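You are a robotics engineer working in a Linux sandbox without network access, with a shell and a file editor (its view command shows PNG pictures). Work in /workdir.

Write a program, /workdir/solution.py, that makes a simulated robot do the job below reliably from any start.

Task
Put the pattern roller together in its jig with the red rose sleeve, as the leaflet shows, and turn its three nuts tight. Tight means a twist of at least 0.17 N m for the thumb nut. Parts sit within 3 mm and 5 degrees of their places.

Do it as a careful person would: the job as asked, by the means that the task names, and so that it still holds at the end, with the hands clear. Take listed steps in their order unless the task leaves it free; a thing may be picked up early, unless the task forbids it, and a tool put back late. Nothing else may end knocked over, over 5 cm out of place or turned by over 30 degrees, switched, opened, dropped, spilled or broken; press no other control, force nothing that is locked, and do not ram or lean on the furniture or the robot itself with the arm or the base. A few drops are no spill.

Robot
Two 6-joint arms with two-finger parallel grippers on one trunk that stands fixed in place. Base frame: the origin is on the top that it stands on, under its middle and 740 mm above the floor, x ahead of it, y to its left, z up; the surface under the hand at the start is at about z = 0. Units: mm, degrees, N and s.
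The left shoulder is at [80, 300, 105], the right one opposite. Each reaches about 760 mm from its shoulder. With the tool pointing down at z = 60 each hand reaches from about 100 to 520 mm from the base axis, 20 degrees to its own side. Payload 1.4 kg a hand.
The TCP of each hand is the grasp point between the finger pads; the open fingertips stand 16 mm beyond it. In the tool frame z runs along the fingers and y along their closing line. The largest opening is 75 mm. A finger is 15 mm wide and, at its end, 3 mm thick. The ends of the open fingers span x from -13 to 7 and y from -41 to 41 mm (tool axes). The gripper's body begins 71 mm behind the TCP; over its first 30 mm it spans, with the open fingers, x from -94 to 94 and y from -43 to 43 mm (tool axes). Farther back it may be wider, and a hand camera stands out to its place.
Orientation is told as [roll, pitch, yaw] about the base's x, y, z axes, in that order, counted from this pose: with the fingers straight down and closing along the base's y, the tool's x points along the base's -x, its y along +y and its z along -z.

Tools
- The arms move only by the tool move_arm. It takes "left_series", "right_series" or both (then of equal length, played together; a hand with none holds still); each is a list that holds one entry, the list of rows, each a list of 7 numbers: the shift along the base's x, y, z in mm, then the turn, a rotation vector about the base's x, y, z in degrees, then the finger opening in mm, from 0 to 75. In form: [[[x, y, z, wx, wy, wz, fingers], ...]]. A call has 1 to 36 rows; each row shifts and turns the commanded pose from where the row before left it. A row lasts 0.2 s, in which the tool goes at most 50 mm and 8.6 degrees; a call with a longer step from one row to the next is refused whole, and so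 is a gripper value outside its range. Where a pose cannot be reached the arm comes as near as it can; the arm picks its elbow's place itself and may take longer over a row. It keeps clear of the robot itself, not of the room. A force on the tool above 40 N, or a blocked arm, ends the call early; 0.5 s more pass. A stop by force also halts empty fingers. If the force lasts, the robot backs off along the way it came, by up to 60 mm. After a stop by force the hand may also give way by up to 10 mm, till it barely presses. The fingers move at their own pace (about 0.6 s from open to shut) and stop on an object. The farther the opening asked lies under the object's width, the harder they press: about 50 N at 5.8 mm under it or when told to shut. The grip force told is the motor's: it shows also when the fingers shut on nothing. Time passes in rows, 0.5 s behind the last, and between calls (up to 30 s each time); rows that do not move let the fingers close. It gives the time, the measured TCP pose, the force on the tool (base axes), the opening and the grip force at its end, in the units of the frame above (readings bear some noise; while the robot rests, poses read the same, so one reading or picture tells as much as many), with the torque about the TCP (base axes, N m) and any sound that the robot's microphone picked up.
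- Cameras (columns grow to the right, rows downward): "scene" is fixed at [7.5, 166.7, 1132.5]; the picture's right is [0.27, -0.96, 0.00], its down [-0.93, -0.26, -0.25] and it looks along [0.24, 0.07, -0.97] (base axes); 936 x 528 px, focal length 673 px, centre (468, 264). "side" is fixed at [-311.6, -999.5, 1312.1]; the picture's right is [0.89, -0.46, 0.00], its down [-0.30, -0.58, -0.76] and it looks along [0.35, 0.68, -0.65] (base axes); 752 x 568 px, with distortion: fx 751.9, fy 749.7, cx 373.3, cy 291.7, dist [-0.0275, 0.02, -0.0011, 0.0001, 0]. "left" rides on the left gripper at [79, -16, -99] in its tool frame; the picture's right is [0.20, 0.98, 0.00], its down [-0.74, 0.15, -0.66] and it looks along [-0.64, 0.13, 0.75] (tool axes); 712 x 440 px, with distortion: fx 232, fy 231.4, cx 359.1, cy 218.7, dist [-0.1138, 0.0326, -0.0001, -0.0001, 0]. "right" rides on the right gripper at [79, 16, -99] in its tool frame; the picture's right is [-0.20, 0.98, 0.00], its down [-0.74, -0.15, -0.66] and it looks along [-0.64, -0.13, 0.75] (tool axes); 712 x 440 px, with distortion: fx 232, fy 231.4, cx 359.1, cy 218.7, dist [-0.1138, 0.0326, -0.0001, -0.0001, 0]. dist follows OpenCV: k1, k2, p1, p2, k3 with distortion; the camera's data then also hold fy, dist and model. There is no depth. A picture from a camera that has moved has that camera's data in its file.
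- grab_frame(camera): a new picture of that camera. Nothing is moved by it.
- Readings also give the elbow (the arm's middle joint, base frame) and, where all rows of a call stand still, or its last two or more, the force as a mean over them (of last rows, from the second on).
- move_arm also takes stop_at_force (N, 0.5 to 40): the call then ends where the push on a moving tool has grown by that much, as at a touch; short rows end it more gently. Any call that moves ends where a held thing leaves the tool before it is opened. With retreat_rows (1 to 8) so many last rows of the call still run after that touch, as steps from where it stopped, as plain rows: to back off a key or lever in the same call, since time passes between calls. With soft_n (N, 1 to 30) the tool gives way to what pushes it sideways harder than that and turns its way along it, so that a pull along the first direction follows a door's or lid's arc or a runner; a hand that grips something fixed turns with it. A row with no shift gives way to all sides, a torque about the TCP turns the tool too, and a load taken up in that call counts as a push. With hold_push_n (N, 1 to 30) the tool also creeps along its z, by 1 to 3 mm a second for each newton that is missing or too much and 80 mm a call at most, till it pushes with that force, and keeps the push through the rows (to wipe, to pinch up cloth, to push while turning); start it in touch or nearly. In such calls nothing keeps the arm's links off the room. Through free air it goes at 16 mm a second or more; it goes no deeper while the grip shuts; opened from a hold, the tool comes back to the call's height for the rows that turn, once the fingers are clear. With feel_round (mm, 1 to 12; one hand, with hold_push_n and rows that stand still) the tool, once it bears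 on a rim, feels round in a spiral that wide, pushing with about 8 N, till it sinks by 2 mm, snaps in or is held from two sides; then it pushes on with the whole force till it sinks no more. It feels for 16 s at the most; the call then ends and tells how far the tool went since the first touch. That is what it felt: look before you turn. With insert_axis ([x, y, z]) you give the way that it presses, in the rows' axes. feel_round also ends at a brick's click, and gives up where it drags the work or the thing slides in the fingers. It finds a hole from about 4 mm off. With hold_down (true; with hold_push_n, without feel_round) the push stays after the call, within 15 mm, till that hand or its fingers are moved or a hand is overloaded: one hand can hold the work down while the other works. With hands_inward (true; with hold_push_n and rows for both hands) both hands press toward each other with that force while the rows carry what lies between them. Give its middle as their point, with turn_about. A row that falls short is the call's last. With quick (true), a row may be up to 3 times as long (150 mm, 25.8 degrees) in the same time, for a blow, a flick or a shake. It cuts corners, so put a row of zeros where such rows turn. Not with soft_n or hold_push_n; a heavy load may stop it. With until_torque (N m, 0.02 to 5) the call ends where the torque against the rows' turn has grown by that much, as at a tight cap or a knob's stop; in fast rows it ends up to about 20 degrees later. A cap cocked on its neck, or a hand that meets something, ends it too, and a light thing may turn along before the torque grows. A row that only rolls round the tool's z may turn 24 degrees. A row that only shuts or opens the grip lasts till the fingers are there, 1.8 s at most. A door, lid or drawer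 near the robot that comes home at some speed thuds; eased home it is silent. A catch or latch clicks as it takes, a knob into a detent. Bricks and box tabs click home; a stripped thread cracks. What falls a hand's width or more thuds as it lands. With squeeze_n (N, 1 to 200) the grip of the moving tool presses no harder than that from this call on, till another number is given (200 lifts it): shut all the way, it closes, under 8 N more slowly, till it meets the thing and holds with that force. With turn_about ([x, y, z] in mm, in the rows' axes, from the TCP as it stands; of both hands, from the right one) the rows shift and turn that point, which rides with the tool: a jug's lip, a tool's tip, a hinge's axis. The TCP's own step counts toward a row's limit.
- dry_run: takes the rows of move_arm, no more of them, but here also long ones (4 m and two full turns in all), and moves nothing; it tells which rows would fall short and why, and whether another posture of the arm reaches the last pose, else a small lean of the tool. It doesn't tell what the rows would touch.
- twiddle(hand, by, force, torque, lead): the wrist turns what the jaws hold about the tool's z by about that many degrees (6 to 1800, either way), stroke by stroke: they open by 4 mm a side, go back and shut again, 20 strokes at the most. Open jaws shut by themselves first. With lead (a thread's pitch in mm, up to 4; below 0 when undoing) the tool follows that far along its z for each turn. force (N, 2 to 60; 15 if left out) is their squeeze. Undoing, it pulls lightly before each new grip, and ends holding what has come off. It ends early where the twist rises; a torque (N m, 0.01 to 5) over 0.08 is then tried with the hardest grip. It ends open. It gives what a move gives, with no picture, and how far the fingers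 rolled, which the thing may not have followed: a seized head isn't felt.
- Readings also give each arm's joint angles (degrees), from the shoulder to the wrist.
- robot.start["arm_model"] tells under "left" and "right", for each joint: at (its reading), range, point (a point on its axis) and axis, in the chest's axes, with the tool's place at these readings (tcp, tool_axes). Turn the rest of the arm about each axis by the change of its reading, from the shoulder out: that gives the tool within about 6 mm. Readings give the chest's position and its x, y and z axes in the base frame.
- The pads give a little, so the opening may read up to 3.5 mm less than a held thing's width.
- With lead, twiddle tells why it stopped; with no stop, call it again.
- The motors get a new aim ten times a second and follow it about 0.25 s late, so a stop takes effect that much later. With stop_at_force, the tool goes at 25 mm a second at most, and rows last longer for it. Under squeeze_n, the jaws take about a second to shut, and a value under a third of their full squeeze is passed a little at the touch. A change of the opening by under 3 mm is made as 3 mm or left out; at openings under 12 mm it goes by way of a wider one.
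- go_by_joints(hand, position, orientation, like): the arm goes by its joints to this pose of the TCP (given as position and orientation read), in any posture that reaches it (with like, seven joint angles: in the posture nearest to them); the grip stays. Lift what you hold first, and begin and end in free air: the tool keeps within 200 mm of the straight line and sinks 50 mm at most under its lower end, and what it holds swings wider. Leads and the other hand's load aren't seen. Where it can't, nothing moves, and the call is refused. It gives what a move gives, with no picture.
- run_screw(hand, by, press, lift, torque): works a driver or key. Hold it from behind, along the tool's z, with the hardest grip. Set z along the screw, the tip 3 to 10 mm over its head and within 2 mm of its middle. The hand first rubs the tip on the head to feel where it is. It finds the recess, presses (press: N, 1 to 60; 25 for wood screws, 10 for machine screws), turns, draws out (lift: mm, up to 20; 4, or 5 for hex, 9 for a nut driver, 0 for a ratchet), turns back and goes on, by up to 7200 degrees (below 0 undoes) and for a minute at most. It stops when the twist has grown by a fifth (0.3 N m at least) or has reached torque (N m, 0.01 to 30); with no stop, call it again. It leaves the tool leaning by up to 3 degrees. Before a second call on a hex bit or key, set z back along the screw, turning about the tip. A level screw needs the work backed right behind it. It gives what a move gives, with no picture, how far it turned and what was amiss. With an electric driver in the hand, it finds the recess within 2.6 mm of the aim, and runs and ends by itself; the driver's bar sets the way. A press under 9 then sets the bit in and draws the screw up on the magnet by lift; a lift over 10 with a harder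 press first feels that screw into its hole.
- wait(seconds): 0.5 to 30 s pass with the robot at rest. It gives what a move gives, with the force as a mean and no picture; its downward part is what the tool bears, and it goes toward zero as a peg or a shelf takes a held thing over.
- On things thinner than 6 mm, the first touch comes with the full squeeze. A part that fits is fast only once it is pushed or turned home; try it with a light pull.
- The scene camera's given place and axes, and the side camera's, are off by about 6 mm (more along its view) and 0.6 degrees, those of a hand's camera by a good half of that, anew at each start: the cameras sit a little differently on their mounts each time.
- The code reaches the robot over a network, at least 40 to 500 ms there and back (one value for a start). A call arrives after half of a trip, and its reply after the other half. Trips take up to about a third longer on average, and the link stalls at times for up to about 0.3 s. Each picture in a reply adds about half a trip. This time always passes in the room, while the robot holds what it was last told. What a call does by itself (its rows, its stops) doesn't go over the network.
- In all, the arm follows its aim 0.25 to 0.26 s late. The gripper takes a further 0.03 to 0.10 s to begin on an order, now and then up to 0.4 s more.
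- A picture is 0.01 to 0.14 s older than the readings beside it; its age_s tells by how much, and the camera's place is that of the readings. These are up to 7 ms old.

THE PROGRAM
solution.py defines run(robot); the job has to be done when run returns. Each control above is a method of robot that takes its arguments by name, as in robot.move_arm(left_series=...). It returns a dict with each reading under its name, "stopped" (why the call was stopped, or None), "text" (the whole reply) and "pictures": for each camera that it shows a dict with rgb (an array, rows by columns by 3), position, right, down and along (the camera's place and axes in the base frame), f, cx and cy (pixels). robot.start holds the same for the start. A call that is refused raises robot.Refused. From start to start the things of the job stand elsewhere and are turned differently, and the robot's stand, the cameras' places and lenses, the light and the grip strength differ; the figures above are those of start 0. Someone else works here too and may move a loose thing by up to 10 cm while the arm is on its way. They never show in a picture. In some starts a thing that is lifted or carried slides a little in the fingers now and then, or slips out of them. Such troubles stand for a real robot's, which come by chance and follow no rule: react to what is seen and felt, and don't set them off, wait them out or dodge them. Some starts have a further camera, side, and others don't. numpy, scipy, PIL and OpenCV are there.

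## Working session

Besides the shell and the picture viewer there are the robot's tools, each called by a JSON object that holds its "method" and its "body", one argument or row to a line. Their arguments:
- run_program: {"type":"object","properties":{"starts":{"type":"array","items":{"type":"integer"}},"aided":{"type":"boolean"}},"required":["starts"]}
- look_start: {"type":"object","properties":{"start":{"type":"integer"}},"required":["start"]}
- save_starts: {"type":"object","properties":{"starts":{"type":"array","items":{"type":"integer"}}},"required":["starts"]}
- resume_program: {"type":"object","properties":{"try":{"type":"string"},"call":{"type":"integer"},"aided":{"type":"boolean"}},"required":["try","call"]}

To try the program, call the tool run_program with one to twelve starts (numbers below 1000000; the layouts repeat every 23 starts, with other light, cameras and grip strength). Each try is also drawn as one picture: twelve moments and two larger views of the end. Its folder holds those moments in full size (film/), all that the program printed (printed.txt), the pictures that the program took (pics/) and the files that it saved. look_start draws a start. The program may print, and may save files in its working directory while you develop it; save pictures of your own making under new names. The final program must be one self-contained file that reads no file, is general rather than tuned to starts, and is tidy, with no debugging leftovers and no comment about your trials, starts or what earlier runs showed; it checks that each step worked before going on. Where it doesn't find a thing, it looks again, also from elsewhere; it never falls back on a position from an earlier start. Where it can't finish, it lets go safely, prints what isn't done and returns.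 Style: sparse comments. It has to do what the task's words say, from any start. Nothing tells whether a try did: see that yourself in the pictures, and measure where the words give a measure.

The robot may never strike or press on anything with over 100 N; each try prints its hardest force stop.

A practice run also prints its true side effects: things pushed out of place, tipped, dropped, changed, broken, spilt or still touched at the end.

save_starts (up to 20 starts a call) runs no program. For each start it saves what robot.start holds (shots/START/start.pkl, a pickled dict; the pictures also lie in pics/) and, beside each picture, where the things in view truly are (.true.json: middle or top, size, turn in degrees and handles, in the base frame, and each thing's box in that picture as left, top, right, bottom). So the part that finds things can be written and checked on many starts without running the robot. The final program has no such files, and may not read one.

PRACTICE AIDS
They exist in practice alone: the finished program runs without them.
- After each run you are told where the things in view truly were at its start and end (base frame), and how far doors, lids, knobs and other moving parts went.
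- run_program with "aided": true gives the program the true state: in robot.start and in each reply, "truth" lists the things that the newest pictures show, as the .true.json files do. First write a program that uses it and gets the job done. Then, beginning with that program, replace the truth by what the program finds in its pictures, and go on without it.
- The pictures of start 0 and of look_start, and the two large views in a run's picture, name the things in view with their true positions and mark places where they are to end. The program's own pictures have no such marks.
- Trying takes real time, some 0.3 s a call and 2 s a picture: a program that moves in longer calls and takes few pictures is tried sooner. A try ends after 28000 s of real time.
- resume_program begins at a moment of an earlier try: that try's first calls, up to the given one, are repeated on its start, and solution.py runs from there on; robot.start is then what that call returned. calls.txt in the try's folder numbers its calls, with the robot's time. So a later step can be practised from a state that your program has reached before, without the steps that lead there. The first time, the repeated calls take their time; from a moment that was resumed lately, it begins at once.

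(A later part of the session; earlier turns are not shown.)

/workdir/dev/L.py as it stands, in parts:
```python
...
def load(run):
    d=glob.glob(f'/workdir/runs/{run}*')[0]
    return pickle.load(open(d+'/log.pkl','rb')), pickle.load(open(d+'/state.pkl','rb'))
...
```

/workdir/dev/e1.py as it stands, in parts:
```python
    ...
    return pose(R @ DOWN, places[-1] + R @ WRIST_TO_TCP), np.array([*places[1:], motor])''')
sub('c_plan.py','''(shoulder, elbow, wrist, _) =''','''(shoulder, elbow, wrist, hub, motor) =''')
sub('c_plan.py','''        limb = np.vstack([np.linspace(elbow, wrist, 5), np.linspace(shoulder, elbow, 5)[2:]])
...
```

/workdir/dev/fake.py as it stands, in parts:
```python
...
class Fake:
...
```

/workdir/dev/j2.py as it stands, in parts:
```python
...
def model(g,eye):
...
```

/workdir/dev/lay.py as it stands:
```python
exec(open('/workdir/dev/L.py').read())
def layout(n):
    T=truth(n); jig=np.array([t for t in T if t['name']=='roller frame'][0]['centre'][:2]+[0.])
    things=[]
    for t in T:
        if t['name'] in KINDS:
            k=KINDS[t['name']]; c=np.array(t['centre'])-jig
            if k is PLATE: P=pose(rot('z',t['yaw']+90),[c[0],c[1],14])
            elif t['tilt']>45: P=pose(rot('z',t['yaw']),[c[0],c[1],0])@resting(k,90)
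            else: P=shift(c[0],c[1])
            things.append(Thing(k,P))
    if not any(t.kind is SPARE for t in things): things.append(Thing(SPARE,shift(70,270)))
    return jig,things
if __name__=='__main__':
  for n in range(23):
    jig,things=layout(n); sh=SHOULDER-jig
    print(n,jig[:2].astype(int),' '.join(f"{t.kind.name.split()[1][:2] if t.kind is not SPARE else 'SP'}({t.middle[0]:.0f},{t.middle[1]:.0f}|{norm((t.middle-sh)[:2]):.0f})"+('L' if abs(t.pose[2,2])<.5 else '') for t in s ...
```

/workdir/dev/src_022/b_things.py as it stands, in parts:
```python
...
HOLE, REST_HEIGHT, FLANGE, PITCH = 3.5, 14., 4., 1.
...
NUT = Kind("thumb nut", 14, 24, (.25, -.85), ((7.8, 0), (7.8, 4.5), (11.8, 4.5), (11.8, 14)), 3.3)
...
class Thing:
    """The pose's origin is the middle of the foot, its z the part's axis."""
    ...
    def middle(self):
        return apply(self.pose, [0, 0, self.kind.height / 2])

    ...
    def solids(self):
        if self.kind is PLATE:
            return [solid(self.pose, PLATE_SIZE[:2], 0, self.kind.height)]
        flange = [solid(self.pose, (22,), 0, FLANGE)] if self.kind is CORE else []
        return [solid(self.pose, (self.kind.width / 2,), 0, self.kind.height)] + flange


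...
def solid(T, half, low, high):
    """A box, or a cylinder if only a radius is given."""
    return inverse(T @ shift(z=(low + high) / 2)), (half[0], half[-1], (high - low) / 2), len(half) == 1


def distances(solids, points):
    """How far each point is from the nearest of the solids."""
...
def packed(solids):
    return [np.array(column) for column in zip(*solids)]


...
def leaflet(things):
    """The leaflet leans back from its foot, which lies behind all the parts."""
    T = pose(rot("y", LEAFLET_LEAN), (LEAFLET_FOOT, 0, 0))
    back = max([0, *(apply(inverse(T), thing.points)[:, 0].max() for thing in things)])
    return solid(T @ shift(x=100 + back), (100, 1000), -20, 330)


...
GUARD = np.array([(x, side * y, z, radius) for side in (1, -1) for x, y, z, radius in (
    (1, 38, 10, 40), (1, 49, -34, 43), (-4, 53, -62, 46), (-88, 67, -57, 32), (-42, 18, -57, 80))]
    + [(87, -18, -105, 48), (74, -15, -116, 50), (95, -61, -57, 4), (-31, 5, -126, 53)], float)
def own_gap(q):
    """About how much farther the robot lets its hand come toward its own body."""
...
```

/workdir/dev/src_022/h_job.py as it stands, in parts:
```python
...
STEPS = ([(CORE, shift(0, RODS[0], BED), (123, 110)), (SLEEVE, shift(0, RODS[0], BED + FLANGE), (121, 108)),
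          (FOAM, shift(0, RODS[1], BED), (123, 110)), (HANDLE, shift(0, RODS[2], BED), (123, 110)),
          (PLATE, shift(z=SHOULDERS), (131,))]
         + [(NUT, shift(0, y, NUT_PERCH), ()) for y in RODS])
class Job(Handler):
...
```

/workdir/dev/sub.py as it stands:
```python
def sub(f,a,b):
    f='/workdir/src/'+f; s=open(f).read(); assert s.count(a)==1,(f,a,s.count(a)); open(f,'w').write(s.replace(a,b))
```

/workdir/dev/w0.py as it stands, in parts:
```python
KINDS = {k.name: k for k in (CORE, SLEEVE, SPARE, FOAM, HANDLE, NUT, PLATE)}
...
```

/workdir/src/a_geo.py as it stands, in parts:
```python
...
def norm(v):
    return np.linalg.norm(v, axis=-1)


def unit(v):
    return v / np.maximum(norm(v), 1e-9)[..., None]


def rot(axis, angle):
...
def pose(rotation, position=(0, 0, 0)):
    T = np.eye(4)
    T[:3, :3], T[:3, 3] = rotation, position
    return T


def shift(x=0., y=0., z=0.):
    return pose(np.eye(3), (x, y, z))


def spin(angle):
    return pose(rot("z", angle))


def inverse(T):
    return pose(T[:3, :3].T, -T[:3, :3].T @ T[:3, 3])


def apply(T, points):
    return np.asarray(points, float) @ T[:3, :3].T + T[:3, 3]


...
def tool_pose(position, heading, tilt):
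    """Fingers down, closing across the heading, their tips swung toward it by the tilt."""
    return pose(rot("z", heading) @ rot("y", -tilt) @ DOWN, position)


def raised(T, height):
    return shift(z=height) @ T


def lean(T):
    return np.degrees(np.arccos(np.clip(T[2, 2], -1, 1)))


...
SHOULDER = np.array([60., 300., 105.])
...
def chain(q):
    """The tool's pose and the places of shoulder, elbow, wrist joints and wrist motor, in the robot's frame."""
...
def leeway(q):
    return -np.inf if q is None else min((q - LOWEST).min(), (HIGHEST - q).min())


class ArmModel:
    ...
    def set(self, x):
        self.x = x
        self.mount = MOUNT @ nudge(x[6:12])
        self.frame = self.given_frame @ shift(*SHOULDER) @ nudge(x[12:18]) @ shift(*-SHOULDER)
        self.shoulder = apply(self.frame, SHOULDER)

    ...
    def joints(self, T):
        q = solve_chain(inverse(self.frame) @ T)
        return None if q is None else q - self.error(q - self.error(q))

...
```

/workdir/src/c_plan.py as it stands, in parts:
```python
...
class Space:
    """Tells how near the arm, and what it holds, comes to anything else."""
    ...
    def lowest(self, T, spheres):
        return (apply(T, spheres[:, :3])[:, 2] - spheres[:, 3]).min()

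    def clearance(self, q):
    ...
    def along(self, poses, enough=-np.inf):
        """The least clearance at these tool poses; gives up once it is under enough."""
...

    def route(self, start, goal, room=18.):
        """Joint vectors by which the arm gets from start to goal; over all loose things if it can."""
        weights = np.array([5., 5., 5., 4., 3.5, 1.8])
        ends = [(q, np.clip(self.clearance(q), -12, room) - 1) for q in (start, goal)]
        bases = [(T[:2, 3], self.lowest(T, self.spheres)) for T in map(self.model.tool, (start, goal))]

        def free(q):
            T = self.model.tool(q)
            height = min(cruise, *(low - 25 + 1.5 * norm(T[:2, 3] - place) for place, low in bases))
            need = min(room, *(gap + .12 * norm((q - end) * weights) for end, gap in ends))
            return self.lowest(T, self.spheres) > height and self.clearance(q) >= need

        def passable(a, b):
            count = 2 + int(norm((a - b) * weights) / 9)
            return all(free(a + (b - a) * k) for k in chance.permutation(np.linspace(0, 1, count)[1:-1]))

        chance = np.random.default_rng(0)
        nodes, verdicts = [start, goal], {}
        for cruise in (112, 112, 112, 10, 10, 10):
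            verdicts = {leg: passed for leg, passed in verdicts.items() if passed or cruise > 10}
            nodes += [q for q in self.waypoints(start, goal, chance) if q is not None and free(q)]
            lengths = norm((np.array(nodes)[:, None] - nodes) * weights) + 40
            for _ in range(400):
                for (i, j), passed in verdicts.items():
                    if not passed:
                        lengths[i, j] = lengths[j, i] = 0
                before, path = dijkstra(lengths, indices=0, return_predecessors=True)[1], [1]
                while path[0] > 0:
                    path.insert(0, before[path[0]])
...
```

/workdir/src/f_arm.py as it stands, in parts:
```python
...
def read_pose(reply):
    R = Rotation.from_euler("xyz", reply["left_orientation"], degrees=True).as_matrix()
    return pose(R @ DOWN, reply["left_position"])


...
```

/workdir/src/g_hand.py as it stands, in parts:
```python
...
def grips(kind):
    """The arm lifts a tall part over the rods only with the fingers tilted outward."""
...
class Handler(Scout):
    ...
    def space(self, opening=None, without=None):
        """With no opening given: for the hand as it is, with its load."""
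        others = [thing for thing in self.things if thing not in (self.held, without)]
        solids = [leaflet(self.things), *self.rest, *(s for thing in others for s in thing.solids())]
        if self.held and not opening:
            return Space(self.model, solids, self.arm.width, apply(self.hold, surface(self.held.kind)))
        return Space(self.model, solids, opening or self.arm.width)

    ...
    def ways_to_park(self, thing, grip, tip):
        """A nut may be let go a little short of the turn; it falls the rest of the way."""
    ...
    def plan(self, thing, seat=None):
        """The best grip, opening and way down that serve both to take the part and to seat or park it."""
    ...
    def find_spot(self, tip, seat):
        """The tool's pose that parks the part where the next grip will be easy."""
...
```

```bash
cd /workdir; grep -v "^   hue\|^   rated\|^cal\|^   holes\|spots" runs/023_start137/out.txt | sed -n '/^TROUBLE the thumb nut is not seen/,$p' | cut -c1-200 | head -52; echo; grep -v "^   hue\|^   rated\|^cal\|^   holes\|spots" runs/023_start122/out.txt | sed -n '/^TROUBLE the thumb nut is not seen/,/^ wind/p' | grep -v "stop\|frame\|perch" | cut -c1-200 | head -100
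```

```text
TROUBLE the thumb nut is not seen in its place # 405 t 497.1 T[  0.  66. 140.] 88 0
survey 12 sl[ 0. 67. 68.]/0 ro[ 0. 16. 67.]/0 co[ 0. 67. 67.]/0 ha[  0. -67.  68.]/0 pl[  0.   0. 123.]/0 nu[  0.  67. 140.]/0 sl[ 71. 270.  47.]/0 nu[-64. -80.   7.]/0
take thumb nut [-63.8 -80.2  -0.1] grip [-11.8   0.   21. ] 35 0 32 [  2.6 -39.7 158.   28.9 102.3  16.9] # 469 t 546.3
  anyway 0.74 0 0.74 0 up 0.74 down 0.62 relief 0.04
  check 75 101 0.74 [ 1.3 -0.1 -0.7  0.  -0.   0. ] T[-63. -81.   7.] -31 0
  hold 43 [78. 78.] [-1.3  0.4 -0.2 -0.1  0.  -0. ] mid [-61.9 -79.8   7. ] 0.1 w 22.4 T[-63. -82.   7.] -31 0
  hold 46 [85. 87.] [ 0.2  0.3 -0.2 -0.1 -0.   0. ] mid [-62.6 -78.8  39.8] 0.8 w 22.4 T[-64. -81.  40.] -32 0
 park [-195.  200.    3.] 0 0 [-76.3 -11.2 142.9  12.4  91.8   1.1]
  hold 40 [75. 71.] [-0.  -0.  -0.1  0.1  0.4 -0.1] mid [-194.9  200.6   30.3] 0.7 w 22.4 T[-196.  200.   29.] 29 1
    stop # 495 t 592.6 real 690 p [-197.7  188.3   22.4] F [0.5, 2.3, 0.0] M [-0.04, 0.03, 0.0] w 22.4 50.3 stopped in row 9 (left hand): the force on the tool changed by as much as w
    stop # 496 t 593.6 real 691 p [-197.6  188.1   22.2] F [-0.1, -1.6, -0.5] M [0.01, 0.01, -0.01] w 22.4 51.1 stopped in row 2 (left hand): the force on the tool changed by as much as w
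take thumb nut [-195.6  200.9    0. ] grip [ 0.  0. 19.] 0 None 40 [-77.5  21.3 103.4  54.8  90.    0.5] # 498 t 596.3
  anyway 0.85 0 0.85 0 up 0.85 down 0.57 relief 0.08
  check 72 85 0.85 [-0.  -1.2 -0.3  0.   0.   0. ] T[-196.  200.    7.] 29 0
  hold 36 [ 97. 100.] [-0.7 -0.   0.1 -0.1 -0.9 -0. ] mid [-195.4  200.3    6.5] 0.9 w 22.4 T[-196.  201.    7.] 29 0
  hold 37 [100.  73.] [-0.7  0.2  0.6 -0.1 -0.7 -0. ] mid [-195.9  200.2   42.3] 1.5 w 22.4 T[-197.  200.   43.] 29 0
 present [-19.4  14.2  80.2  86.9  90.3 -26.2] 8.6 # 513
  hold 36 [97. 97.] [-0.4  0.1  0.4 -0.1 -0.5 -0. ] mid [ -0.1  15.2 165.7] 4.4 w 22.4 T[ -3.  15. 168.] -56 3
  frame 157 0.93 [ 1.1 -1.3  0.9 -0.3  0.  -0.6]
  hold 37 [100.  72.] [-0.2  0.1  0.1 -0.  -0.4 -0. ] mid [  2.3  15.6 149.2] 0.5 w 22.4 T[  0.  14. 152.] -56 2
  frame 143 0.96 [ 0.  -0.2  0.9 -0.2  0.1 -0.2]
  hold 37 [100.  75.] [-0.2  0.1  0.2 -0.  -0.2 -0. ] mid [  0.2  15.5 149.4] 0.2 w 22.4 T[ -2.  15. 152.] -56 2
  frame 138 0.94 [ 0.3 -0.7  0.8 -0.3  0.1 -0.4]
TROUBLE a pose is out of the arm's reach # 526 t 625.5 T[ -2.  15. 152.] -56 2
TROUBLE a pose is out of the arm's reach # 526 t 625.5 T[ -2.  15. 152.] -56 2
  hold 37 [100.  75.] [-0.2  0.   0.2 -0.  -0.2 -0. ] mid [  0.4  15.5 149.2] 0.5 w 22.4 T[ -2.  15. 152.] -55 2
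 present [-31.2  11.6  83.4  86.7  87.3  47. ] 9.4 # 527
  hold 38 [97. 65.] [-0.1 -0.2  0.2 -0.1 -0.2 -0. ] mid [ -0.2  16.4 165.2] 3.6 w 22.4 T[ -1.  14. 169.] 30 3
  frame 98 0.86 [ 0.7 -1.2  0.4 -0.  -0.1 -0.6]
  hold 32 [84. 80.] [ 0.1  0.2  0.  -0.1  0.3 -0. ] mid [  0.3  14.7 149.7] 0.2 w 22.4 T[  0.  13. 153.] 29 3
  frame 72 0.82 [ 0.5 -0.9  0.8 -0.1  0.  -0.5]
    stop # 547 t 645.6 real 741 p [  1.   13.7 157.2] F [-0.9, -1.5, -0.9] M [-0.01, -0.01, -0.05] w 22.4 51.0 stopped in row 5 (left hand): the force on the tool changed by as much as w
    stop # 548 t 646.7 real 742 p [  0.9  14.  157.1] F [-1.8, -0.5, -0.7] M [-0.04, -0.01, -0.01] w 22.4 51.3 stopped in row 2 (left hand): the force on the tool changed by as much as w
  perch [  0.6  15.3 136.5]
  hold 36 [97. 97.] [ 0.1 -0.  -0.1 -0.1  0.1 -0. ] mid [  0.7  15.  143.2] 0.2 w 22.4 T[  1.  13. 147.] 30 3
 placed 15 85 0.18 [-0.7 -5.2 -0.1  0.   0.   0. ] T[  7. -18. 134.] -11 180 # 552 t 649.4
TROUBLE the thumb nut is not seen in its place # 552 t 649.4 T[  7. -18. 134.] -11 180
survey 12 sl[ 0. 67. 68.]/0 ro[ 0. 16. 67.]/0 co[ 0. 67. 67.]/0 ha[  0. -67.  68.]/0 pl[  0.   0. 123.]/0 nu[  0.  67. 140.]/0 sl[ 71. 268.  47.]/0
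TROUBLE can't find the thumb nut # 579 t 698.3 T[  7. -18. 134.] -11 180
survey 12 sl[ 0. 67. 68.]/0 ro[ 0. 16. 67.]/0 co[ 0. 67. 67.]/0 ha[  0. -67.  68.]/0 pl[  0.   0. 123.]/0 nu[  0.  67. 140.]/0 sl[ 72. 269.  47.]/0
TROUBLE can't find the thumb nut # 606 t 748.6 T[  7. -18. 134.] -11 180
survey 13 sl[ 0. 67. 68.]/0 ro[ 0. 16. 67.]/0 co[ 0. 67. 67.]/0 ha[  0. -67.  68.]/0 pl[  0.   0. 123.]/0 nu[  0.  67. 140.]/0 sl[ 70. 270.  47.]/0
TROUBLE can't find the thumb nut # 635 t 793.3 T[  7. -18. 134.] -11 180
survey 12 sl[ 0. 67. 68.]/0 ro[ 0. 16. 67.]/0 co[ 0. 67. 67.]/0 ha[  0. -67.  68.]/0 pl[  0.   0. 123.]/0 nu[  0.  67. 140.]/0 sl[ 71. 269.  46.]/0
TROUBLE can't find the thumb nut # 662 t 841.1 T[  7. -18. 134.] -11 180
END ['thumb nut on the frame', 'thumb nut on the frame', 'thumb nut tight', 'thumb nut tight', 'thumb nut tight'] 845.1 939

TROUBLE the thumb nut is not seen in its place # 480 t 719.7 T[  0.  66. 140.] 55 0
survey 8 co[ 0. 67. 67.]/0 sl[ 0. 67. 68.]/0 ro[ 0. 16. 67.]/0 ha[  0. -67.  68.]/0 pl[  0.   0. 123.]/0 nu[  0.  67. 140.]/0 sl[ 70. 272.  46.]/0 nu[-137. -165.    7.]/0 nu[-30.  -8.  22.]/0
take thumb nut [-136.9 -165.    -0.1] grip [ 2.1  0.  20.3] 12 0 40 [ -5.1 -12.2 144.1  64.3  86.8  16.1] # 533 t 756.4
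TROUBLE no free way for the arm # 534 t 778.5 T[  0.  66. 140.] 55 0
survey 8 co[ 0. 67. 67.]/0 sl[ 0. 67. 68.]/0 ro[ 0. 16. 67.]/0 ha[  0. -67.  68.]/0 pl[  0.   0. 123.]/0 nu[  0.  67. 140.]/0 sl[ 72. 272.  48.]/0 nu[-32.  -8.  22.]/0 nu[-137. -164.    7.]/0
take thumb nut [-137.3 -164.1   -0.2] grip [ 3.7  0.  19.8] 22 0 40 [ -2.2   0.5 138.4  67.5  86.8   8.8] # 583 t 815.4
TROUBLE no free way for the arm # 584 t 837.2 T[  0.  66. 140.] 55 0
survey 8 co[ 0. 67. 67.]/0 sl[ 0. 67. 68.]/0 ro[ 0. 16. 67.]/0 ha[  0. -67.  68.]/0 pl[  0.   0. 123.]/0 nu[  0.  67. 140.]/0 sl[ 70. 270.  47.]/0 nu[-33.  -9.  22.]/0 nu[-136. -165.    7.]/0
take thumb nut [-136.5 -164.9   -0.1] grip [ 2.1  0.  20.3] 12 0 40 [ -5.2 -12.1 144.   64.3  86.8  16.1] # 640 t 876.8
  anyway 0.77 0 0.77 0 up 0.77 down 0.5 relief 0.03
  check 65 84 0.77 [-0.5  1.7 -0.3 -0.   0.   0. ] T[-136. -164.    7.] -161 0
  hold 35 [83. 88.] [-0.3  1.  -0.3 -0.  -0.2  0. ] mid [-137.1 -161.7    6.7] 0.2 w 22.8 T[-137. -163.    7.] -161 0
  hold 28 [65. 69.] [-0.1  0.3  0.2  0.1  0.5  0. ] mid [-136.6 -162.5   40.9] 0.1 w 22.8 T[-136. -164.   42.] -161 0
 park [-195.  150.    3.] 0 0 [-82.2  31.7  90.   73.7  91.   -0.6]
  hold 29 [72. 54.] [-0.1  0.7 -0.2  0.   0.8  0. ] mid [-196.   150.6   31.5] 0.9 w 22.8 T[-195.  149.   32.] -101 1
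take thumb nut [-194.9  150.4    0. ] grip [ 0.  0. 19.] 6 None 40 [-82.9  15.6 110.3  51.7  90.   -1.4] # 664 t 942.8
  anyway 0.86 0 0.86 0 up 0.86 down 0.5 relief 0.07
  check 73 85 0.86 [ 1.2  0.9 -0.2  0.   0.   0. ] T[-193.  149.    7.] -101 0
  hold 35 [87. 85.] [-0.3  1.  -0.1 -0.2 -0.5  0. ] mid [-194.8  151.7    6.7] 0.5 w 22.8 T[-194.  149.    7.] -101 1
  hold 30 [75. 73.] [-0.7  0.5  0.7 -0.1  0.5  0. ] mid [-193.7  152.4   41.6] 0.3 w 22.8 T[-194.  150.   43.] -101 1
 present [-35.8   7.4  87.4  83.   89.7   0.6] 8.1 # 678
  hold 34 [85. 86.] [-0.2 -0.1  0.3 -0.1 -0.2  0. ] mid [  0.2  15.8 165.9] 0.9 w 22.8 T[ -2.  14. 169.] -146 1
  hold 38 [95. 90.] [-0.  -0.1  0.  -0.1 -0.8  0. ] mid [  0.3  15.1 149.7] 0.7 w 22.8 T[ -1.  13. 152.] -146 1
  hold 38 [95. 82.] [-0.2  0.2  0.1 -0.  -0.8  0. ] mid [  0.4  18.8 138.1] 0.9 w 22.8 T[ -1.  16. 141.] -146 0
 placed 71 86 0.83 [-0.5  0.5 -0.1  0.   0.   0. ] T[  0.  16. 140.] -146 0 # 714 t 1006.6
MARK 714 4 t 1006.6 real 1002 cpu 97
take thumb nut [-33.   -8.7  15.5] grip [-9.3  0.  17.9] 52 0 32 [-45.3 -42.4 165.2  11.2  74.  -11.7] # 714 t 1006.6
TROUBLE no free way for the arm # 715 t 1012.0 T[  0.  16. 140.] -146 0
survey 8 co[ 0. 67. 67.]/0 sl[ 0. 67. 68.]/0 ro[ 0. 16. 67.]/0 ha[  0. -67.  68.]/0 pl[  0.   0. 123.]/0 nu[  0.  67. 140.]/0 nu[  0.  16. 140.]/0 sl[ 71. 270.  47.]/0 nu[-28. -12.  22.]/0
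take thumb nut [-28.  -12.   15.4] grip [13.3  0.  19.8] 45 0 32 [-73.9 -18.5 162.5  24.6  47.2 113.4] # 759 t 1049.9
  anyway 0.88 0 0.88 0 up 0.88 down 0.5 relief 0.02
  check 70 80 0.88 [-8.2  3.4 -0.   0.  -0.  -0. ] T[-33.  -9.  21.] 46 0
  hold 37 [82. 86.] [ 1.2  0.6  2.9 -0.1  0.1  0. ] mid [-33.5  -9.1  21.1] 0.1 w 22.0 T[-33.  -9.  21.] 46 0
  hold 37 [82. 84.] [-0.8  0.3  0.8 -0.  -0.9 -0. ] mid [-63.1  -9.7  55.5] 1.1 w 22.0 T[-62.  -9.  57.] 46 0
 park [-218.9  100.4    4.4] 0 10 [-64.   30.9 103.4  77.6 114.1 -36.2]
  hold 39 [86. 84.] [-0.6  0.3  0.8 -0.  -0.4  0. ] mid [-220.5  100.3   31.9] 10.5 w 22.0 T[-220.   99.   32.] -113 10
take thumb nut [-221.   100.5    0. ] grip [ 0.  0. 19.] 6 None 40 [-87.4   5.1 123.1  49.5  90.   -1.1] # 784 t 1111.1
  anyway 0.87 0 0.87 0 up 0.87 down 0.58 relief 0.05
  check 74 85 0.87 [ 1.8  1.6 -0.4  0.  -0.   0. ] T[-219.  100.    7.] -114 0
  hold 33 [84. 81.] [-0.3  0.5 -0.  -0.1 -0.6  0. ] mid [-220.2  102.6    6.7] 0.6 w 22.4 T[-219.  100.    7.] -113 0
  hold 30 [81. 80.] [-0.8  0.5  0.8  0.   1.  -0. ] mid [-220.9  103.1   43.8] 0.1 w 22.4 T[-220.  100.   45.] -113 1
 present [-19.8  -1.1  96.5  82.8  90.1   1.7] 8.2 # 800
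survey 8 co[ 0. 67. 67.]/0 sl[ 0. 67. 68.]/0 ro[ 0. 16. 67.]/0 ha[  0. -67.  68.]/0 pl[  0.   0. 123.]/0 nu[  0.  67. 140.]/0 nu[  0.  16. 140.]/0 sl[ 73. 269.  47.]/0 nu[-82.  30.   7.]/0
take thumb nut [-81.8  30.2   0.1] grip [ 0.  0. 19.] 6 None 32 [-55.6   0.1 128.7  51.3  94.8  50.7] # 821 t 1179.5
  anyway 0.91 0 0.91 0 up 0.91 down 0.59 relief 0.03
  check 77 85 0.91 [-1.8  0.4 -0.2  0.  -0.   0. ] T[-83.  30.   7.] 165 0
  hold 33 [82. 82.] [-0.2  0.9  0.3 -0.   0.9  0. ] mid [-84.8  30.7   6.5] 0.9 w 22.8 T[-84.  30.   7.] 165 0
  hold 36 [83. 87.] [-0.4  0.2  0.8  0.   1.1  0. ] mid [-84.7  30.3  41.8] 1.6 w 22.8 T[-83.  29.  43.] 165 0
 present [-19.7  -2.5  97.6  81.3  90.2   1.7] 8.6 # 837
  hold 41 [ 81. 100.] [-2.3 -0.   2.5 -0.1 -4.3  0. ] mid [  2.  -66.3 164.4] 4.4 w 22.8 T[ -2. -68. 169.] 80 2
  hold 41 [100.  95.] [-0.5  0.   0.6 -0.1 -0.6  0. ] mid [  0.3 -66.2 149.5] 0.1 w 22.8 T[ -3. -69. 154.] 80 2
  hold 41 [100. 100.] [-0.4  0.1  0.4 -0.1 -0.4  0. ] mid [ -0.5 -66.6 141.3] 0.6 w 22.8 T[ -4. -69. 147.] 80 2
 placed 9 85 0.11 [-3.1 -1.6 -0.   0.   0.   0. ] T[  0.  16. 140.] -146 0 # 859 t 1233.5
TROUBLE the thumb nut is not seen in its place # 859 t 1233.5 T[  0.  16. 140.] -146 0
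survey 8 co[ 0. 67. 67.]/0 sl[ 0. 67. 68.]/0 ro[ 0. 16. 67.]/0 ha[  0. -67.  68.]/0 pl[  0.   0. 123.]/0 nu[  0.  67. 140.]/0 nu[  0.  16. 140.]/0 sl[ 70. 270.  47.]/0 nu[-181.  -42.    7.]/0
take thumb nut [-181.1  -42.2   -0.2] grip [ 7.2  0.  19.8] 22 0 40 [-63.    6.9 131.   68.2  91.3  -1.1] # 944 t 1273.5
  anyway 0.85 0 0.85 0 up 0.85 down 0.76 relief 0.09
  check 94 124 0.76 [ -1.9  -1.1  14.2 -90.  155.9  -0. ] T[-182.  -44.    7.] 123 180
take thumb nut [-182.9  -43.2   13.9] grip [-4.5  0.  -5.5] 142 90 40 [-63.   22.2 123.4  76.6  92.   -0.5] # 959 t 1316.7
  anyway 0.77 180 0.86 0 up 0.86 down 0.77 relief 0.11
  check 96 125 0.77 [-0.7  0.2 -0.2  0.   0.   0. ] T[-182.  -44.    7.] 123 180
  hold 47 [68. 68.] [-0.4  0.3 -0.7 -0.1  0.2 -0.1] mid [-183.6  -42.3    6.9] 179.7 w 22.8 T[-183.  -43.    7.] 123 180
  hold 46 [65. 66.] [-0.  -0.3  0.  -0.1  0.4 -0.1] mid [-172.2  -21.7   42. ] 179.6 w 22.8 T[-172.  -22.   42.] 123 180
 park [-201.9  150.    17.1] 90 100 [-100.4   16.1  113.3   63.5   48.2 -102.8]
  hold 59 [86. 86.] [ 0.1  0.5 -0.1 -0.1  0.2 -0.1] mid [-195.4  150.4   36.9] 100.4 w 22.8 T[-197.  150.   35.] 85 99
take thumb nut [-201.2  150.2   11.8] grip [-9.3  0.  17.9] 52 0 40 [-58.7  34.  100.8  71.3 122.2 -50.7] # 985 t 1361.5
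  anyway 0.68 91 0.68 91 up 0.49 down 0.48 relief 0.11
  check 76 111 0.68 [-5.4 -0.4 -0.2  0.   0.5  0. ] T[-198.  149.   12.] 90 90
  hold 42 [71. 74.] [-1.1  0.9 -0.7 -0.1  0.7 -0. ] mid [-198.5  151.    11.6] 91.3 w 22.8 T[-198.  150.   12.] 90 90
TROUBLE the thumb nut is not in the fingers # 998 t 1383.8 T[  0.  16. 140.] -146 0
survey 8 co[ 0. 67. 67.]/0 sl[ 0. 67. 68.]/0 ro[ 0. 16. 67.]/0 ha[  0. -67.  68.]/0 pl[  0.   0. 123.]/0 nu[  0.  67. 140.]/0 nu[  0.  16. 140.]/0 sl[ 73. 271.  47.]/0 nu[-172.  204.    7.]/0
take thumb nut [-172.  204.    0.] grip [ 0.  0. 19.] 6 None 40 [-80.5  27.   94.1  56.4  90.2   0.9] # 1017 t 1419.1
  anyway 0.45 0 0.76 90 up 0.45 down 0.41 relief 0.06
  check 60 79 0.76 [ -9.7   1.3  11.7 -61.6  73.3 -62. ] T[-173.  203.   12.] -90 90
take thumb nut [-181.7  205.3   11.7] grip [-11.   0.   9.] 90 90 40 [-74.2  25.3  96.6  61.6  89.8 -72.6] # 1021 t 1432.6
  anyway 0.73 89 0.73 89 up 0.54 down 0.54 relief 0.06
  check 88 120 0.73 [ 2.  -1.  -0.3  0.  -0.5  1.1] T[-173.  203.   12.] -90 90
  hold 45 [75. 73.] [-1.3  0.7 -1.1 -0.1  0.6  0.1] mid [-171.7  205.2   12.3] 89.7 w 22.4 T[-173.  204.   12.] -88 90
  hold 44 [73. 81.] [-0.   0.1  0.  -0.   0.5  0.1] mid [-171.5  206.1   54.9] 90.2 w 22.4 T[-173.  205.   54.] -88 90
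 park [-213.4   97.6   14.8] 90 90 [-96.    3.8 123.7  55.4  91.1  65.6]
  hold 48 [80. 83.] [-0.4  0.   0.3  0.  -0.3  0.1] mid [-220.5   99.9   35.6] 89.3 w 22.4 T[-219.   99.   35.] 70 90
take thumb nut [-213.8   97.1   11.8] grip [-9.3  0.  17.9] 52 0 40 [-113.    30.5  106.6   74.4   63.2   41.9] # 1046 t 1477.2
  anyway 0.73 90 0.73 90 up 0.43 down 0.48 relief 0.13
  check 81 111 0.73 [ 2.1 -1.3 -0.2 -0.  -0.1  0.5] T[-219.   99.   12.] 70 90
  hold 39 [70. 60.] [-0.8  1.4  0.1 -0.1  0.9  0. ] mid [-219.5   96.9   11.1] 90.9 w 22.0 T[-219.   98.   12.] 71 90
  hold 39 [68. 55.] [-0.3  0.2  0.7 -0.   0.6  0. ] mid [-244.6  108.8   52.9] 91.3 w 22.0 T[-245.  110.   54.] 70 90
 park [-195.2  148.8    4.4] 0 10 [-84.5 -15.6 150.6   5.4  86.7  -1.9]
  hold 23 [74. 70.] [-1.5  0.2  0.5 -0.  -1.3 -0. ] mid [-195.2  151.1   32.6] 9.1 w 22.0 T[-194.  145.   31.] -25 9
take thumb nut [-195.   151.2    0. ] grip [ 0.  0. 19.] 6 None 40 [-83.   15.8 110.1  51.7  90.   -1.3] # 1072 t 1518.3
  anyway 0.78 0 0.78 0 up 0.78 down 0.51 relief 0.07
  check 66 85 0.78 [ 0.4 -5.9  0.1  0.   0.  -0. ] T[-195.  144.    7.] -25 0
  hold 37 [92. 92.] [-0.3  1.1  0.  -0.1 -0.4  0. ] mid [-195.7  145.9    7.2] 0.5 w 22.0 T[-195.  144.    7.] -25 0
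  hold 41 [71. 83.] [ 1.5  0.4 -1.6  0.1  5.4 -0. ] mid [-197.6  144.1   42.3] 5.5 w 22.0 T[-196.  143.   41.] -25 1
 present [-19.8  -5.5 100.8  77.7  90.1   1.7] 6.3 # 1086
  hold 43 [86. 80.] [-0.3 -0.1  0.7 -0.   0.7  0. ] mid [ -0.  -67.2 164.9] 1.1 w 22.0 T[  0. -68. 165.] -85 5
  hold 46 [92. 92.] [-0.  -0.5  0.2  0.1  0.2 -0. ] mid [  0.1 -67.  149.9] 0.2 w 22.0 T[  0. -68. 150.] -85 6
  hold 43 [87. 70.] [ 0.1 -0.2  0.2  0.1  0.7 -0. ] mid [ -0.3 -66.9 140.3] 0.7 w 22.0 T[ -1. -68. 141.] -85 6
 placed 68 85 0.8 [-0.5  0.5  0.   0.   0.  -0. ] T[ -1. -67. 140.] -85 0 # 1106 t 1563.1
MARK 1106 3 t 1563.1 real 1473 cpu 140
 wind 118 -122 2.5
```

```bash
cd /workdir/dev; cat P.py; cat mc.py | head -60; ls ../runs/023_start136
```

```text
exec(open('/workdir/dev/lay.py').read().split("if __name__")[0])
for _f in sorted(glob.glob('/workdir/src/[g-h]_*.py')): exec(compile(open(_f).read(), _f, 'exec'))
import time
from fake import Fake
say=lambda *a:0
def job(n):
    jig,things=layout(n); j=Job(Fake(n)); j.model.given_frame=shift(*-jig); j.model.set(j.model.x); j.things=things
    p=[t for t in things if t.kind is PLATE][0]; j.rest=[solid(p.pose @ shift(y=y), (30, 6), -REST_HEIGHT, 0) for y in (45, -45)]
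    return j
def tiltof(g,kind): return round(bearing([-g.pose[2,2], g.pose[0,2] if kind is not PLATE else abs(g.pose[1,2])]))
def chainplan(j,kind,seat,things):
    out=[]
    for _ in range(3):
        (c,ch),t=min(((j.plan(t,seat),t) for t in things),key=lambda p:p[0][0])
        if ch is None: out.append('!!!'); break
        g,w,path=ch; r=j.space(w).along(path); out.append(f"t{tiltof(g,kind)}h{g.pose[2,3]:.0f}"+('n' if w-kind.width<16 else '')+f":{r:.0f}")
        if g.park is None:
            c,p=j.best(j.space(kind.width+7,t),ways_to_seat(kind,g.pose,seat,10),6); out[-1]+=f"/{j.space(kind.width+7,t).along(p):.0f}"; break
        c,p=j.best(j.space(kind.width+7,t),j.ways_to_park(t,g.pose,g.park),10); t.pose=p[0]@inverse(g.pose); things=[t]; out[-1]+=f"P{t.middle[:2].round().astype(int)}"
    return t,' '.join(out)
def from_log(run):
    L=pickle.load(open(f'/workdir/runs/{run}/log.pkl','rb')); o=[o for o in L if o.get('things')][-1]
    jig=np.array([t for t in L[0]['truth'] if t['name']=='roller frame'][0]['centre'][:2]+[0.])
    j=Job(Fake(0)); j.model.given_frame=shift(*-jig); j.model.set(j.model.x); j.things=[Thing(KINDS[n],P,m) for n,P,m in o['things']]
    j.arm.reaches=lambda T: (lambda q: q is None or own_gap(q)>1)(j.model.joints(T))
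    return j
def wire(j,out):
    def take(t,g,w,path):
        out.append(f"{t.kind.name.split()[1][:2]}:t{tiltof(g,t.kind)}h{g.pose[2,3]:.0f}"+('n' if w-t.kind.width<16 else '')+f":{j.space(w).along(path):.0f}"); t.pose=path[0]@inverse(g.pose); j.held=t; j.hold=inverse(g.pose)
    def park(tip=0,seat=None):
        g=j.find_spot(tip,seat); l=lean(g@j.hold); r=j.space(j.held.kind.width+7).along([g])
        j.held.pose=settled(j.held.kind,g@j.hold,tip); j.held.parked=True; out.append(f"P{l:.0f}{j.held.middle[:2].round().astype(int)}:{r:.0f}"); j.held=None
    j.take,j.park=take,park
    j.arm.reaches=lambda T: (lambda q: q is None or own_gap(q)>1)(j.model.joints(shift(*3 * unit((j.model.shoulder - T[:3, 3]) * [1, 1, 0])) @ T))
"""Random falls: is there a plan?"""
exec(open('/workdir/dev/P.py').read())
rng=np.random.default_rng(int(sys.argv[1])); T_END=time.time()+float(sys.argv[2])
for trial in range(1000):
    if time.time()>T_END: break
    n=int(rng.integers(23)); k=int(rng.integers(8)); j=job(n); x=j.model.x.copy(); x[:6]=rng.normal(0,1.8,6); j.model.set(x); out=[]; wire(j,out)
    for kind,seat,_ in STEPS[:k]:
        t=[t for t in j.things if t.kind is kind and not t.mounted][0]; t.pose,t.mounted=seat,True
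    kind,seat,_=STEPS[k]; t=[t for t in j.things if t.kind is kind and not t.mounted][0]; start=t.middle*[1,1,0]
    tip=0 if kind is PLATE else rng.choice([0,180,90],p=[.45,.45,.1]) if kind is NUT else 90
    for _ in range(200):
        p=start+(seat[:3,3]*[1,1,0]-start)*rng.uniform(0,.4)+rng.normal(0,65,3)*[1,1,0]
        t.pose=shift(*p)@spin(rng.uniform(0,360))@resting(kind,tip)
        if distances(j.space(75,t).solids,t.points).min()>0: break
    desc=f"L{n} k{k} {kind.name.split()[1]} {t.middle.round().astype(int)} tip{tip} r{norm((t.middle-j.model.shoulder)[:2]):.0f} a{wrap(bearing(t.pose[:,2 if kind is not PLATE else 1])-bearing(t.middle-j.model.shoulder)):.0f}"; t0=time.time()
    others=[o for o in j.things if o is not t and o.kind is kind and not o.mounted]
    for o in others: o.mounted=True
    try: j.fetch(kind,seat); ok='ok'
    except Trouble as e: ok='FAIL '+str(e)
    print(desc,ok,*out,f'cpu{time.time()-t0:.0f}',flush=True)
calls.txt
film
film.png
log.pkl
mark110.pkl
mark145.pkl
mark181.pkl
mark213.pkl
mark255.pkl
mark345.pkl
mark71.pkl
out.txt
pics
printed.txt
solution.py
state.pkl
```

```bash
cd /workdir/dev; cat >> P.py <<'E'
def state(run,n):
    """The job as it stood at the last look up to call n."""
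    d=f'/workdir/runs/{run}'; L=pickle.load(open(d+'/log.pkl','rb')); o=[o for o in L if o.get('things') and o['n']<=n][-1]
    m=pickle.load(open(sorted(glob.glob(d+'/mark*.pkl'))[0],'rb'))
    j=Job(Fake(0)); j.model.given_frame=m['frame']; j.model.set(m['x']); j.things=[Thing(KINDS[k],P,mo) for k,P,mo in o['things']]; j.lookouts=m['lookouts']
    last=[x for x in L if 'left_position' in x and x['n']<=n][-1]; j.arm.reply=last; j.arm.reading=read_pose(last); j.arm.opening=last['left_grip_width']
    first=[o for o in L if o.get('things')][0]; p=[P for k,P,_ in first['things'] if k=='side plate'][0]; j.rest=[solid(p @ shift(y=y), (30, 6), -REST_HEIGHT, 0) for y in (45, -45)]
    if 'held' in o and last['left_grip_width']>5 and last['left_finger_force']>3:
        j.hold=o['hold']; j.held=min((t for t in j.things if t.kind.name==o['held']),key=lambda t:norm(t.middle-o['tool'][:3,3]))
    j.arm.reaches=lambda T: (lambda q: q is None or own_gap(q)>1)(j.model.joints(shift(*3 * unit((j.model.shoulder - T[:3, 3]) * [1, 1, 0])) @ T))
    return j
E
cat > q1.py <<'E'
exec(open('/workdir/dev/P.py').read())
j=state('023_start136',375); g=inverse(j.hold); print(g, lean(g)); ideal=[x for x in grips(NUT) if abs(180-lean(x.pose)-142)<1 and x.park==90][0].pose; print(ideal)
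for G in (ideal,g):
    paths=[[raised(T,3) for T in p] for p in j.ways_to_park(j.held,G,90)]; sp=j.space(31)
    R=[(sp.along(p),min(leeway(j.model.joints(T)) for T in p),p[0][2,2],sp.lowest(p[0],sp.hand)) for p in paths]; print(len(paths),np.array(sorted(R,reverse=True)[:6]))
E
python3 q1.py; cat > q2.py <<'E'
exec(open('/workdir/dev/P.py').read())
for run,n in (('023_start122',534),('023_start122',715)):
    j=state(run,n); print('q',j.arm.q)
    nuts=[t for t in j.things if t.kind is NUT and not t.mounted]
    (_,ch),t=min(((j.plan(t,STEPS[-2][1]),t) for t in nuts),key=lambda p:p[0][0]); g,w,path=ch; sp=Space(j.model,[leaflet(j.things),*j.rest,*(s for th in j.things for s in th.solids())],w)
    goal=j.model.joints(path[-1]); print(t.middle,goal,sp.clearance(goal),sp.clearance(j.arm.q),own_gap(goal),leeway(goal),path[-1][:3,3],j.model.shoulder)
    t0=time.time()
    try: print(np.array(sp.route(j.arm.q,goal)))
    except Trouble as e: print(e)
    print(time.time()-t0)
E
python3 q2.py; grep -v "^   hue\|^   rated\|^cal\|^   holes\|spots" ../runs/023_start128/out.txt | grep -B8 -A6 "no free way" | cut -c1-200
```

```text
[[ 0.8  -0.    0.6  -3.91]
 [ 0.    1.   -0.   -0.6 ]
 [-0.6   0.    0.8  -4.69]
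 [ 0.    0.    0.    1.  ]] 36.89072659005377
[[ 0.79  0.    0.62 -4.55]
 [ 0.    1.    0.    0.  ]
 [-0.62  0.    0.79 -5.53]
 [ 0.    0.    0.    1.  ]]
180 [[17.75 23.18 -0.74  5.92]
 [17.75 19.92 -0.74  5.92]
 [17.75 31.27 -0.74  5.92]
 [17.75 36.28 -0.74  5.92]
 [17.75 21.95 -0.74  5.92]
 [17.75 26.1  -0.74  5.92]]
180 [[15.72 22.6  -0.73  5.24]
 [15.72 19.35 -0.73  5.24]
 [15.72 30.81 -0.73  5.24]
 [15.72 35.88 -0.73  5.24]
 [15.72 21.14 -0.73  5.24]
 [15.72 25.33 -0.73  5.24]]
q [-87.84  12.94  60.06  83.13  75.74 105.84]
[  0.   16.  139.5] [-35.86   3.43  85.76  82.81  89.92   0.57] 26.243756171289377 111.42564976479753 92.76958010304801 5.19189885941843 [  0.   16.  188.5] [-230.44 -153.13  107.16]
[[-35.86   3.43  85.76  82.81  89.92   0.57]]
0.04749274253845215
q [-35.99   7.43  82.99  86.28  89.63   0.5 ]
[  0.43  18.82 138.14] [-36.16   2.88  86.64  81.54  90.01   0.24] 26.35614939382714 20.915081128000967 94.82606084941224 6.464262759109602 [  0.3   18.68 187.33] [-230.44 -153.13  107.16]
[[-36.16   2.88  86.64  81.54  90.01   0.24]]
0.023860454559326172
  check 121 164 0.74 [ 3.3  1.9 -1.2 -0.  -0.   0. ] T[-86.  86.  48.] -9 0
    next foam roller 67 73
    next wooden handle 12 26
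  hold 92 [84. 66.] [-0.8  0.8 -1.2  0.8 -0.1 -0.3] mid [-83.9  88.4  47.4] 0.9 w 49.0 T[-87.  86.  48.] -9 1
  hold 32 [29. 39.] [-0.3 -1.2  1.6  0.6 -0.7 -0.2] mid [-84.4  89.3 100.9] 1.5 w 47.9 T[-89.  86.  49.] -11 4
 present [ 10.6  -5.1  85.6  81.5 103.4  37. ] 6.6 # 94
    stop # 95 t 144.0 real 154 p [-83.8  88.2 138.9] F [0.2, -0.3, -0.4] M [0.02, -0.03, 0.04] w 29.6 0.0 stopped in row 1 (left hand): the held thing left the tool; the commanded p
TROUBLE the arm was stopped on its way # 96 t 144.8 T[-88.  89.  48.] -11 0
TROUBLE no free way for the arm # 97 t 146.1 T[-88.  89.  48.] -11 0
survey 8 co[ 0. 67. 67.]/0 sl[-88.  89.  47.]/0 sl[ 75. 272.  47.]/0 ro[ -9. 181.  50.]/0 ha[63.  8. 51.]/0 pl[ 118. -153.   17.]/0 nu[-77. -25.   7.]/0 nu[-174.  -60.    7.]/0 nu[-158.  148.    7.]/0
take rose sleeve [-88.3  89.1  -0.1] grip [ 0.  0. 81.] 20 None 68 [  6.6 -32.7 137.   54.7  98.9  23.2] # 119 t 183.4
  check 123 164 0.75 [ 2.2  2.8 -1.5  0.  -0.   0. ] T[-88.  89.  48.] -11 0
    next foam roller 65 73
    next wooden handle 97 137
  hold 89 [80. 81.] [-0.9  0.3 -1.5  0.8 -0.3 -0.3] mid [-86.3  92.7  47.6] 1.0 w 49.8 T[-88.  90.  48.] -11 1
```

```bash
cd /workdir/dev; cat > q1.py <<'E'
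exec(open('/workdir/dev/P.py').read())
j=state('023_start136',375); print(j.held.middle,j.arm.width)
try: print(j.find_spot(90,STEPS[-1][1]))
except Trouble as e: print(e)
L=pickle.load(open('/workdir/runs/023_start136/log.pkl','rb'))
for o in L[360:380]: print(o['n'],o['call'],o.get('time'),(o.get('text') or '')[:150].replace('\n',' | ') if o['call']=='dry_run' else '')
E
python3 q1.py; cat > q2.py <<'E'
exec(open('/workdir/dev/P.py').read())
for run,n,m,c in (('023_start122',534,640,(-137,-165)),('023_start122',715,759,(-33,-8.7))):
    j=state(run,n); k=state(run,m); j.things=k.things; print('q',j.arm.q); j.held=None
    t=min(j.things,key=lambda t:norm(t.middle[:2]-c)+t.mounted*99); t.pose[:2,3]=c
    _,ch=j.plan(t,STEPS[-2][1]); g,w,path=ch; sp=j.space(w)
    goal=j.model.joints(path[-1]); print(t.middle,goal,j.model.joints(path[0]),'clear',sp.clearance(goal),sp.clearance(j.arm.q),'own',own_gap(goal),leeway(goal),path[-1][:3,3],j.model.shoulder)
    t0=time.time()
    try: print(np.array(sp.route(j.arm.q,goal)))
    except Trouble as e: print(e)
    print(time.time()-t0)
E
python3 q2.py
```

```text
[-187.31  -30.85    8.17] 22.3
[[ -0.56  -0.64   0.52 -77.91]
 [ -0.47   0.77   0.44 267.58]
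 [ -0.68   0.    -0.73  21.71]
 [  0.     0.     0.     1.  ]]
360 dry_run None every row is in reach
361 dry_run None every row is in reach
362 move_arm 452.4 
363 move_arm 454.5 
364 move_arm 455.3 
365 grab_frame None 
366 move_arm 457.0 
367 move_arm 457.8 
368 move_arm 460.2 
369 move_arm 461.0 
370 move_arm 461.8 
371 move_arm 462.7 
372 move_arm 463.9 
373 grab_frame None 
374 move_arm 466.0 
375 grab_frame None 
376 grab_frame None 
377 grab_frame None 
378 grab_frame None 
379 grab_frame None 
q [-87.84  12.94  60.06  83.13  75.74 105.84]
[-137.   -165.      6.84] [ -2.85 -15.65 137.64  74.26  87.28  13.42] [ -2.88 -11.81 143.76  64.34  87.29  13.39] clear 13.418620373202181 111.42564976479753 own 6.418620373202181 13.738395105384143 [-134.99 -164.46   55.84] [-230.44 -153.13  107.16]
no free way for the arm
2.632721185684204
q [-35.99   7.43  82.99  86.28  89.63   0.5 ]
[-33.    -8.7   22.48] [-45.15 -46.   157.11  22.77  74.14 -11.63] [-45.29 -42.4  165.19  11.15  74.03 -11.72] clear 7.023408467977401 18.88726152983039 own 4.523088742289872 17.89030224082694 [-41.43 -12.63  71.48] [-230.44 -153.13  107.16]
no free way for the arm
2.181489944458008
```

```bash
cd /workdir/dev; cat > e3.py <<'E'
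from sub import sub
sub('c_plan.py','''    def route(self, start, goal, room=18.):''','''    def route(self, start, goal):''')
sub('c_plan.py','''np.clip(self.clearance(q), -12, room) - 1) for''','''max(self.clearance(q), -12) - 1) for''')
sub('c_plan.py','''            need = min(room, *(gap + .12 * norm((q - end) * weights) for end, gap in ends))
''','''            need = min(room, *(gap + room / 150 * norm((q - end) * weights) for end, gap in ends))
''')
sub('c_plan.py','''        for cruise in (112, 112, 112, 10, 10, 10):
            verdicts = {leg: passed for leg, passed in verdicts.items() if passed or cruise > 10}
''','''        for cruise, room in ((112, 18), (112, 18), (112, 18), (112, 9), (10, 18), (10, 9), (10, 6), (10, 6)):
            verdicts = {leg: passed for leg, passed in verdicts.items() if passed or (cruise, room) == (112, 18)}
''')
E
python3 e3.py; python3 q2.py
```

```text
q [-87.84  12.94  60.06  83.13  75.74 105.84]
[-137.   -165.      6.84] [ -2.85 -15.65 137.64  74.26  87.28  13.42] [ -2.88 -11.81 143.76  64.34  87.29  13.39] clear 13.418620373202181 111.42564976479753 own 6.418620373202181 13.738395105384143 [-134.99 -164.46   55.84] [-230.44 -153.13  107.16]
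[[ -4.68 -22.32 131.96  81.17  86.58  11.45]
 [ -2.85 -15.65 137.64  74.26  87.28  13.42]]
3.0257532596588135
q [-35.99   7.43  82.99  86.28  89.63   0.5 ]
[-33.    -8.7   22.48] [-45.15 -46.   157.11  22.77  74.14 -11.63] [-45.29 -42.4  165.19  11.15  74.03 -11.72] clear 7.023408467977401 18.88726152983039 own 4.523088742289872 17.89030224082694 [-41.43 -12.63  71.48] [-230.44 -153.13  107.16]
no free way for the arm
5.625225067138672
```

```bash
cd /workdir/dev; cat > q3.py <<'E'
exec(open('/workdir/dev/P.py').read())
j=state('023_start117',450); j.held=None
nut=min((t for t in j.things if t.kind is NUT and not t.mounted),key=lambda t:norm(t.middle-j.model.shoulder)); print(nut.middle, j.model.shoulder, j.model.x[:6])
sp=j.space(32); R=[]
def parts(q):
    turret = pose(rot("z", -q[0]), SHOULDER); upper = turret @ pose(rot("y", q[1]), (20, 0, 0))
    body = [solid(shift(*SHOULDER[:2]), (9, 77), -41, 41), solid(turret @ shift(-10), (24, 21), -28, 1), solid(upper, (-1.5, 4.5), 0, 260), solid(upper @ shift(9), (2.5, 6), -13, 13)]
    D=np.array([distances(packed([b]), apply(chain(q)[0], GUARD[:, :3])) - GUARD[:, 3] for b in body]); return np.unravel_index(D.argmin(),D.shape)
for h in range(0,360,6):
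  for tilt in range(-72,73,6):
    for roll in (0,-15,15,-30,30):
        T=shift(*nut.middle[:2],6)@spin(h)@pose(rot('x',roll))@tool_pose([0,0,0],0,tilt)@shift(z=-13)
        q=j.model.joints(T)
        if leeway(q)>0: R.append((own_gap(q),h,tilt,roll,leeway(q),*q,*parts(q)))
R=np.array(sorted(R,reverse=True)); print(len(R)); np.set_printoptions(precision=0)
for roll in (0,15,-15,30,-30): print(R[R[:,3]==roll][:5])
E
python3 q3.py; cd ..; python3 - <<'E'
import pickle
s=pickle.load(open('/workdir/shots/2/start.pkl','rb'))
for k,v in s['arm_model']['left'].items() if isinstance(s['arm_model']['left'],dict) else enumerate(s['arm_model']['left']): print(k,v)
E
```

```text
[-215.35  -31.61    6.85] [-268.14  -99.88  105.35] [-0.09 -0.16 -0.23 -1.06  0.05  0.02]
4648
[[  9.   6. -72.   0.   6. -20.  50. 121.  82. 104.  -4.   0.   5.]
 [  8.   6. -66.   0.   8. -20.  44. 123.  80. 103.  -6.   0.   5.]
 [  7.   6. -60.   0.  11. -21.  38. 126.  77. 103.  -7.   0.   5.]
 [  7.  12. -72.   0.   5. -25.  51. 119.  83. 102.  -4.   0.   0.]
 [  6.   6. -54.   0.  14. -21.  32. 129.  74. 102.  -9.   0.   5.]]
[[  8.   6. -72.  15.   6. -20.  50. 121.  82. 108.  10.   0.   5.]
 [  7.   6. -66.  15.   9. -19.  44. 124.  79. 108.   9.   0.   5.]
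 [  7.   6. -60.  15.  12. -18.  38. 127.  76. 108.   7.   0.   5.]
 [  6.  12. -72.  15.   5. -24.  51. 120.  83. 106.  11.   0.   0.]
 [  6.   6. -54.  15.  14. -17.  32. 130.  74. 108.   6.   0.   5.]]
[[  9.   6. -72. -15.   5. -21.  51. 120.  83. 100. -19.   0.   5.]
 [  8.   6. -66. -15.   7. -22.  45. 122.  81.  99. -20.   0.   5.]
 [  7.   6. -60. -15.   9. -24.  39. 125.  79.  98. -22.   0.   5.]
 [  7.   6. -54. -15.  12. -25.  34. 127.  76.  97. -23.   0.   5.]
 [  6.   6. -48. -15.  14. -27.  28. 129.  74.  96. -25.   0.   5.]]
[[  8.   6. -72.  30.   5. -19.  51. 121.  83. 111.  25.   0.   5.]
 [  7.   6. -66.  30.   8. -17.  46. 124.  80. 112.  24.   0.   5.]
 [  6.   6. -60.  30.  11. -15.  40. 127.  77. 112.  22.   0.   5.]
 [  6.   6. -54.  30.  14. -13.  34. 130.  74. 113.  21.   0.   5.]
 [  5.  12. -72.  30.   4. -23.  52. 119.  84. 110.  26.   0.   0.]]
[[  8.   6. -72. -30.   3. -22.  52. 120.  85.  96. -33.   0.   0.]
 [  7.   6. -66. -30.   5. -24.  47. 121.  83.  95. -34.   0.   0.]
 [  6.   6. -60. -30.   7. -26.  42. 123.  81.  94. -35.   0.   0.]
 [  6.   6. -54. -30.   9. -29.  37. 124.  79.  93. -37.   0.   0.]
 [  5.   6. -48. -30.  10. -31.  32. 126.  78.  91. -38.   0.   0.]]
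at [-59.0, 1.2, 0.0, 103.28, 75.36, 90.03, -58.83]
range [[-148.0, 173.0], [-88.0, 118.0], [0.0, 0.0], [2.0, 175.0], [-88.0, 88.0], [2.0, 178.0], [-118.0, 118.0]]
point [[60.0, 300.0, -40.9], [70.3, 317.1, 0.0], [70.3, 317.1, 0.0], [73.2, 321.9, 264.0], [203.1, 538.1, 260.8], [223.5, 572.1, 186.9], [203.2, 538.4, 151.5]]
axis [[0.0, 0.0, -1.0], [-0.8572, 0.515, 0.0], [0.0, 0.0, 0.0], [-0.8572, 0.515, 0.0], [-0.8572, 0.515, 0.0], [0.515, 0.8572, 0.0027], [-0.0009, -0.0026, 1.0]]
slides [False, False, False, False, False, False, False]
tcp [159.3, 538.6, 20.5]
tool_axes [[-1.0, -0.003, -0.0009], [-0.003, 1.0, 0.0026], [0.0009, 0.0026, -1.0]]
```

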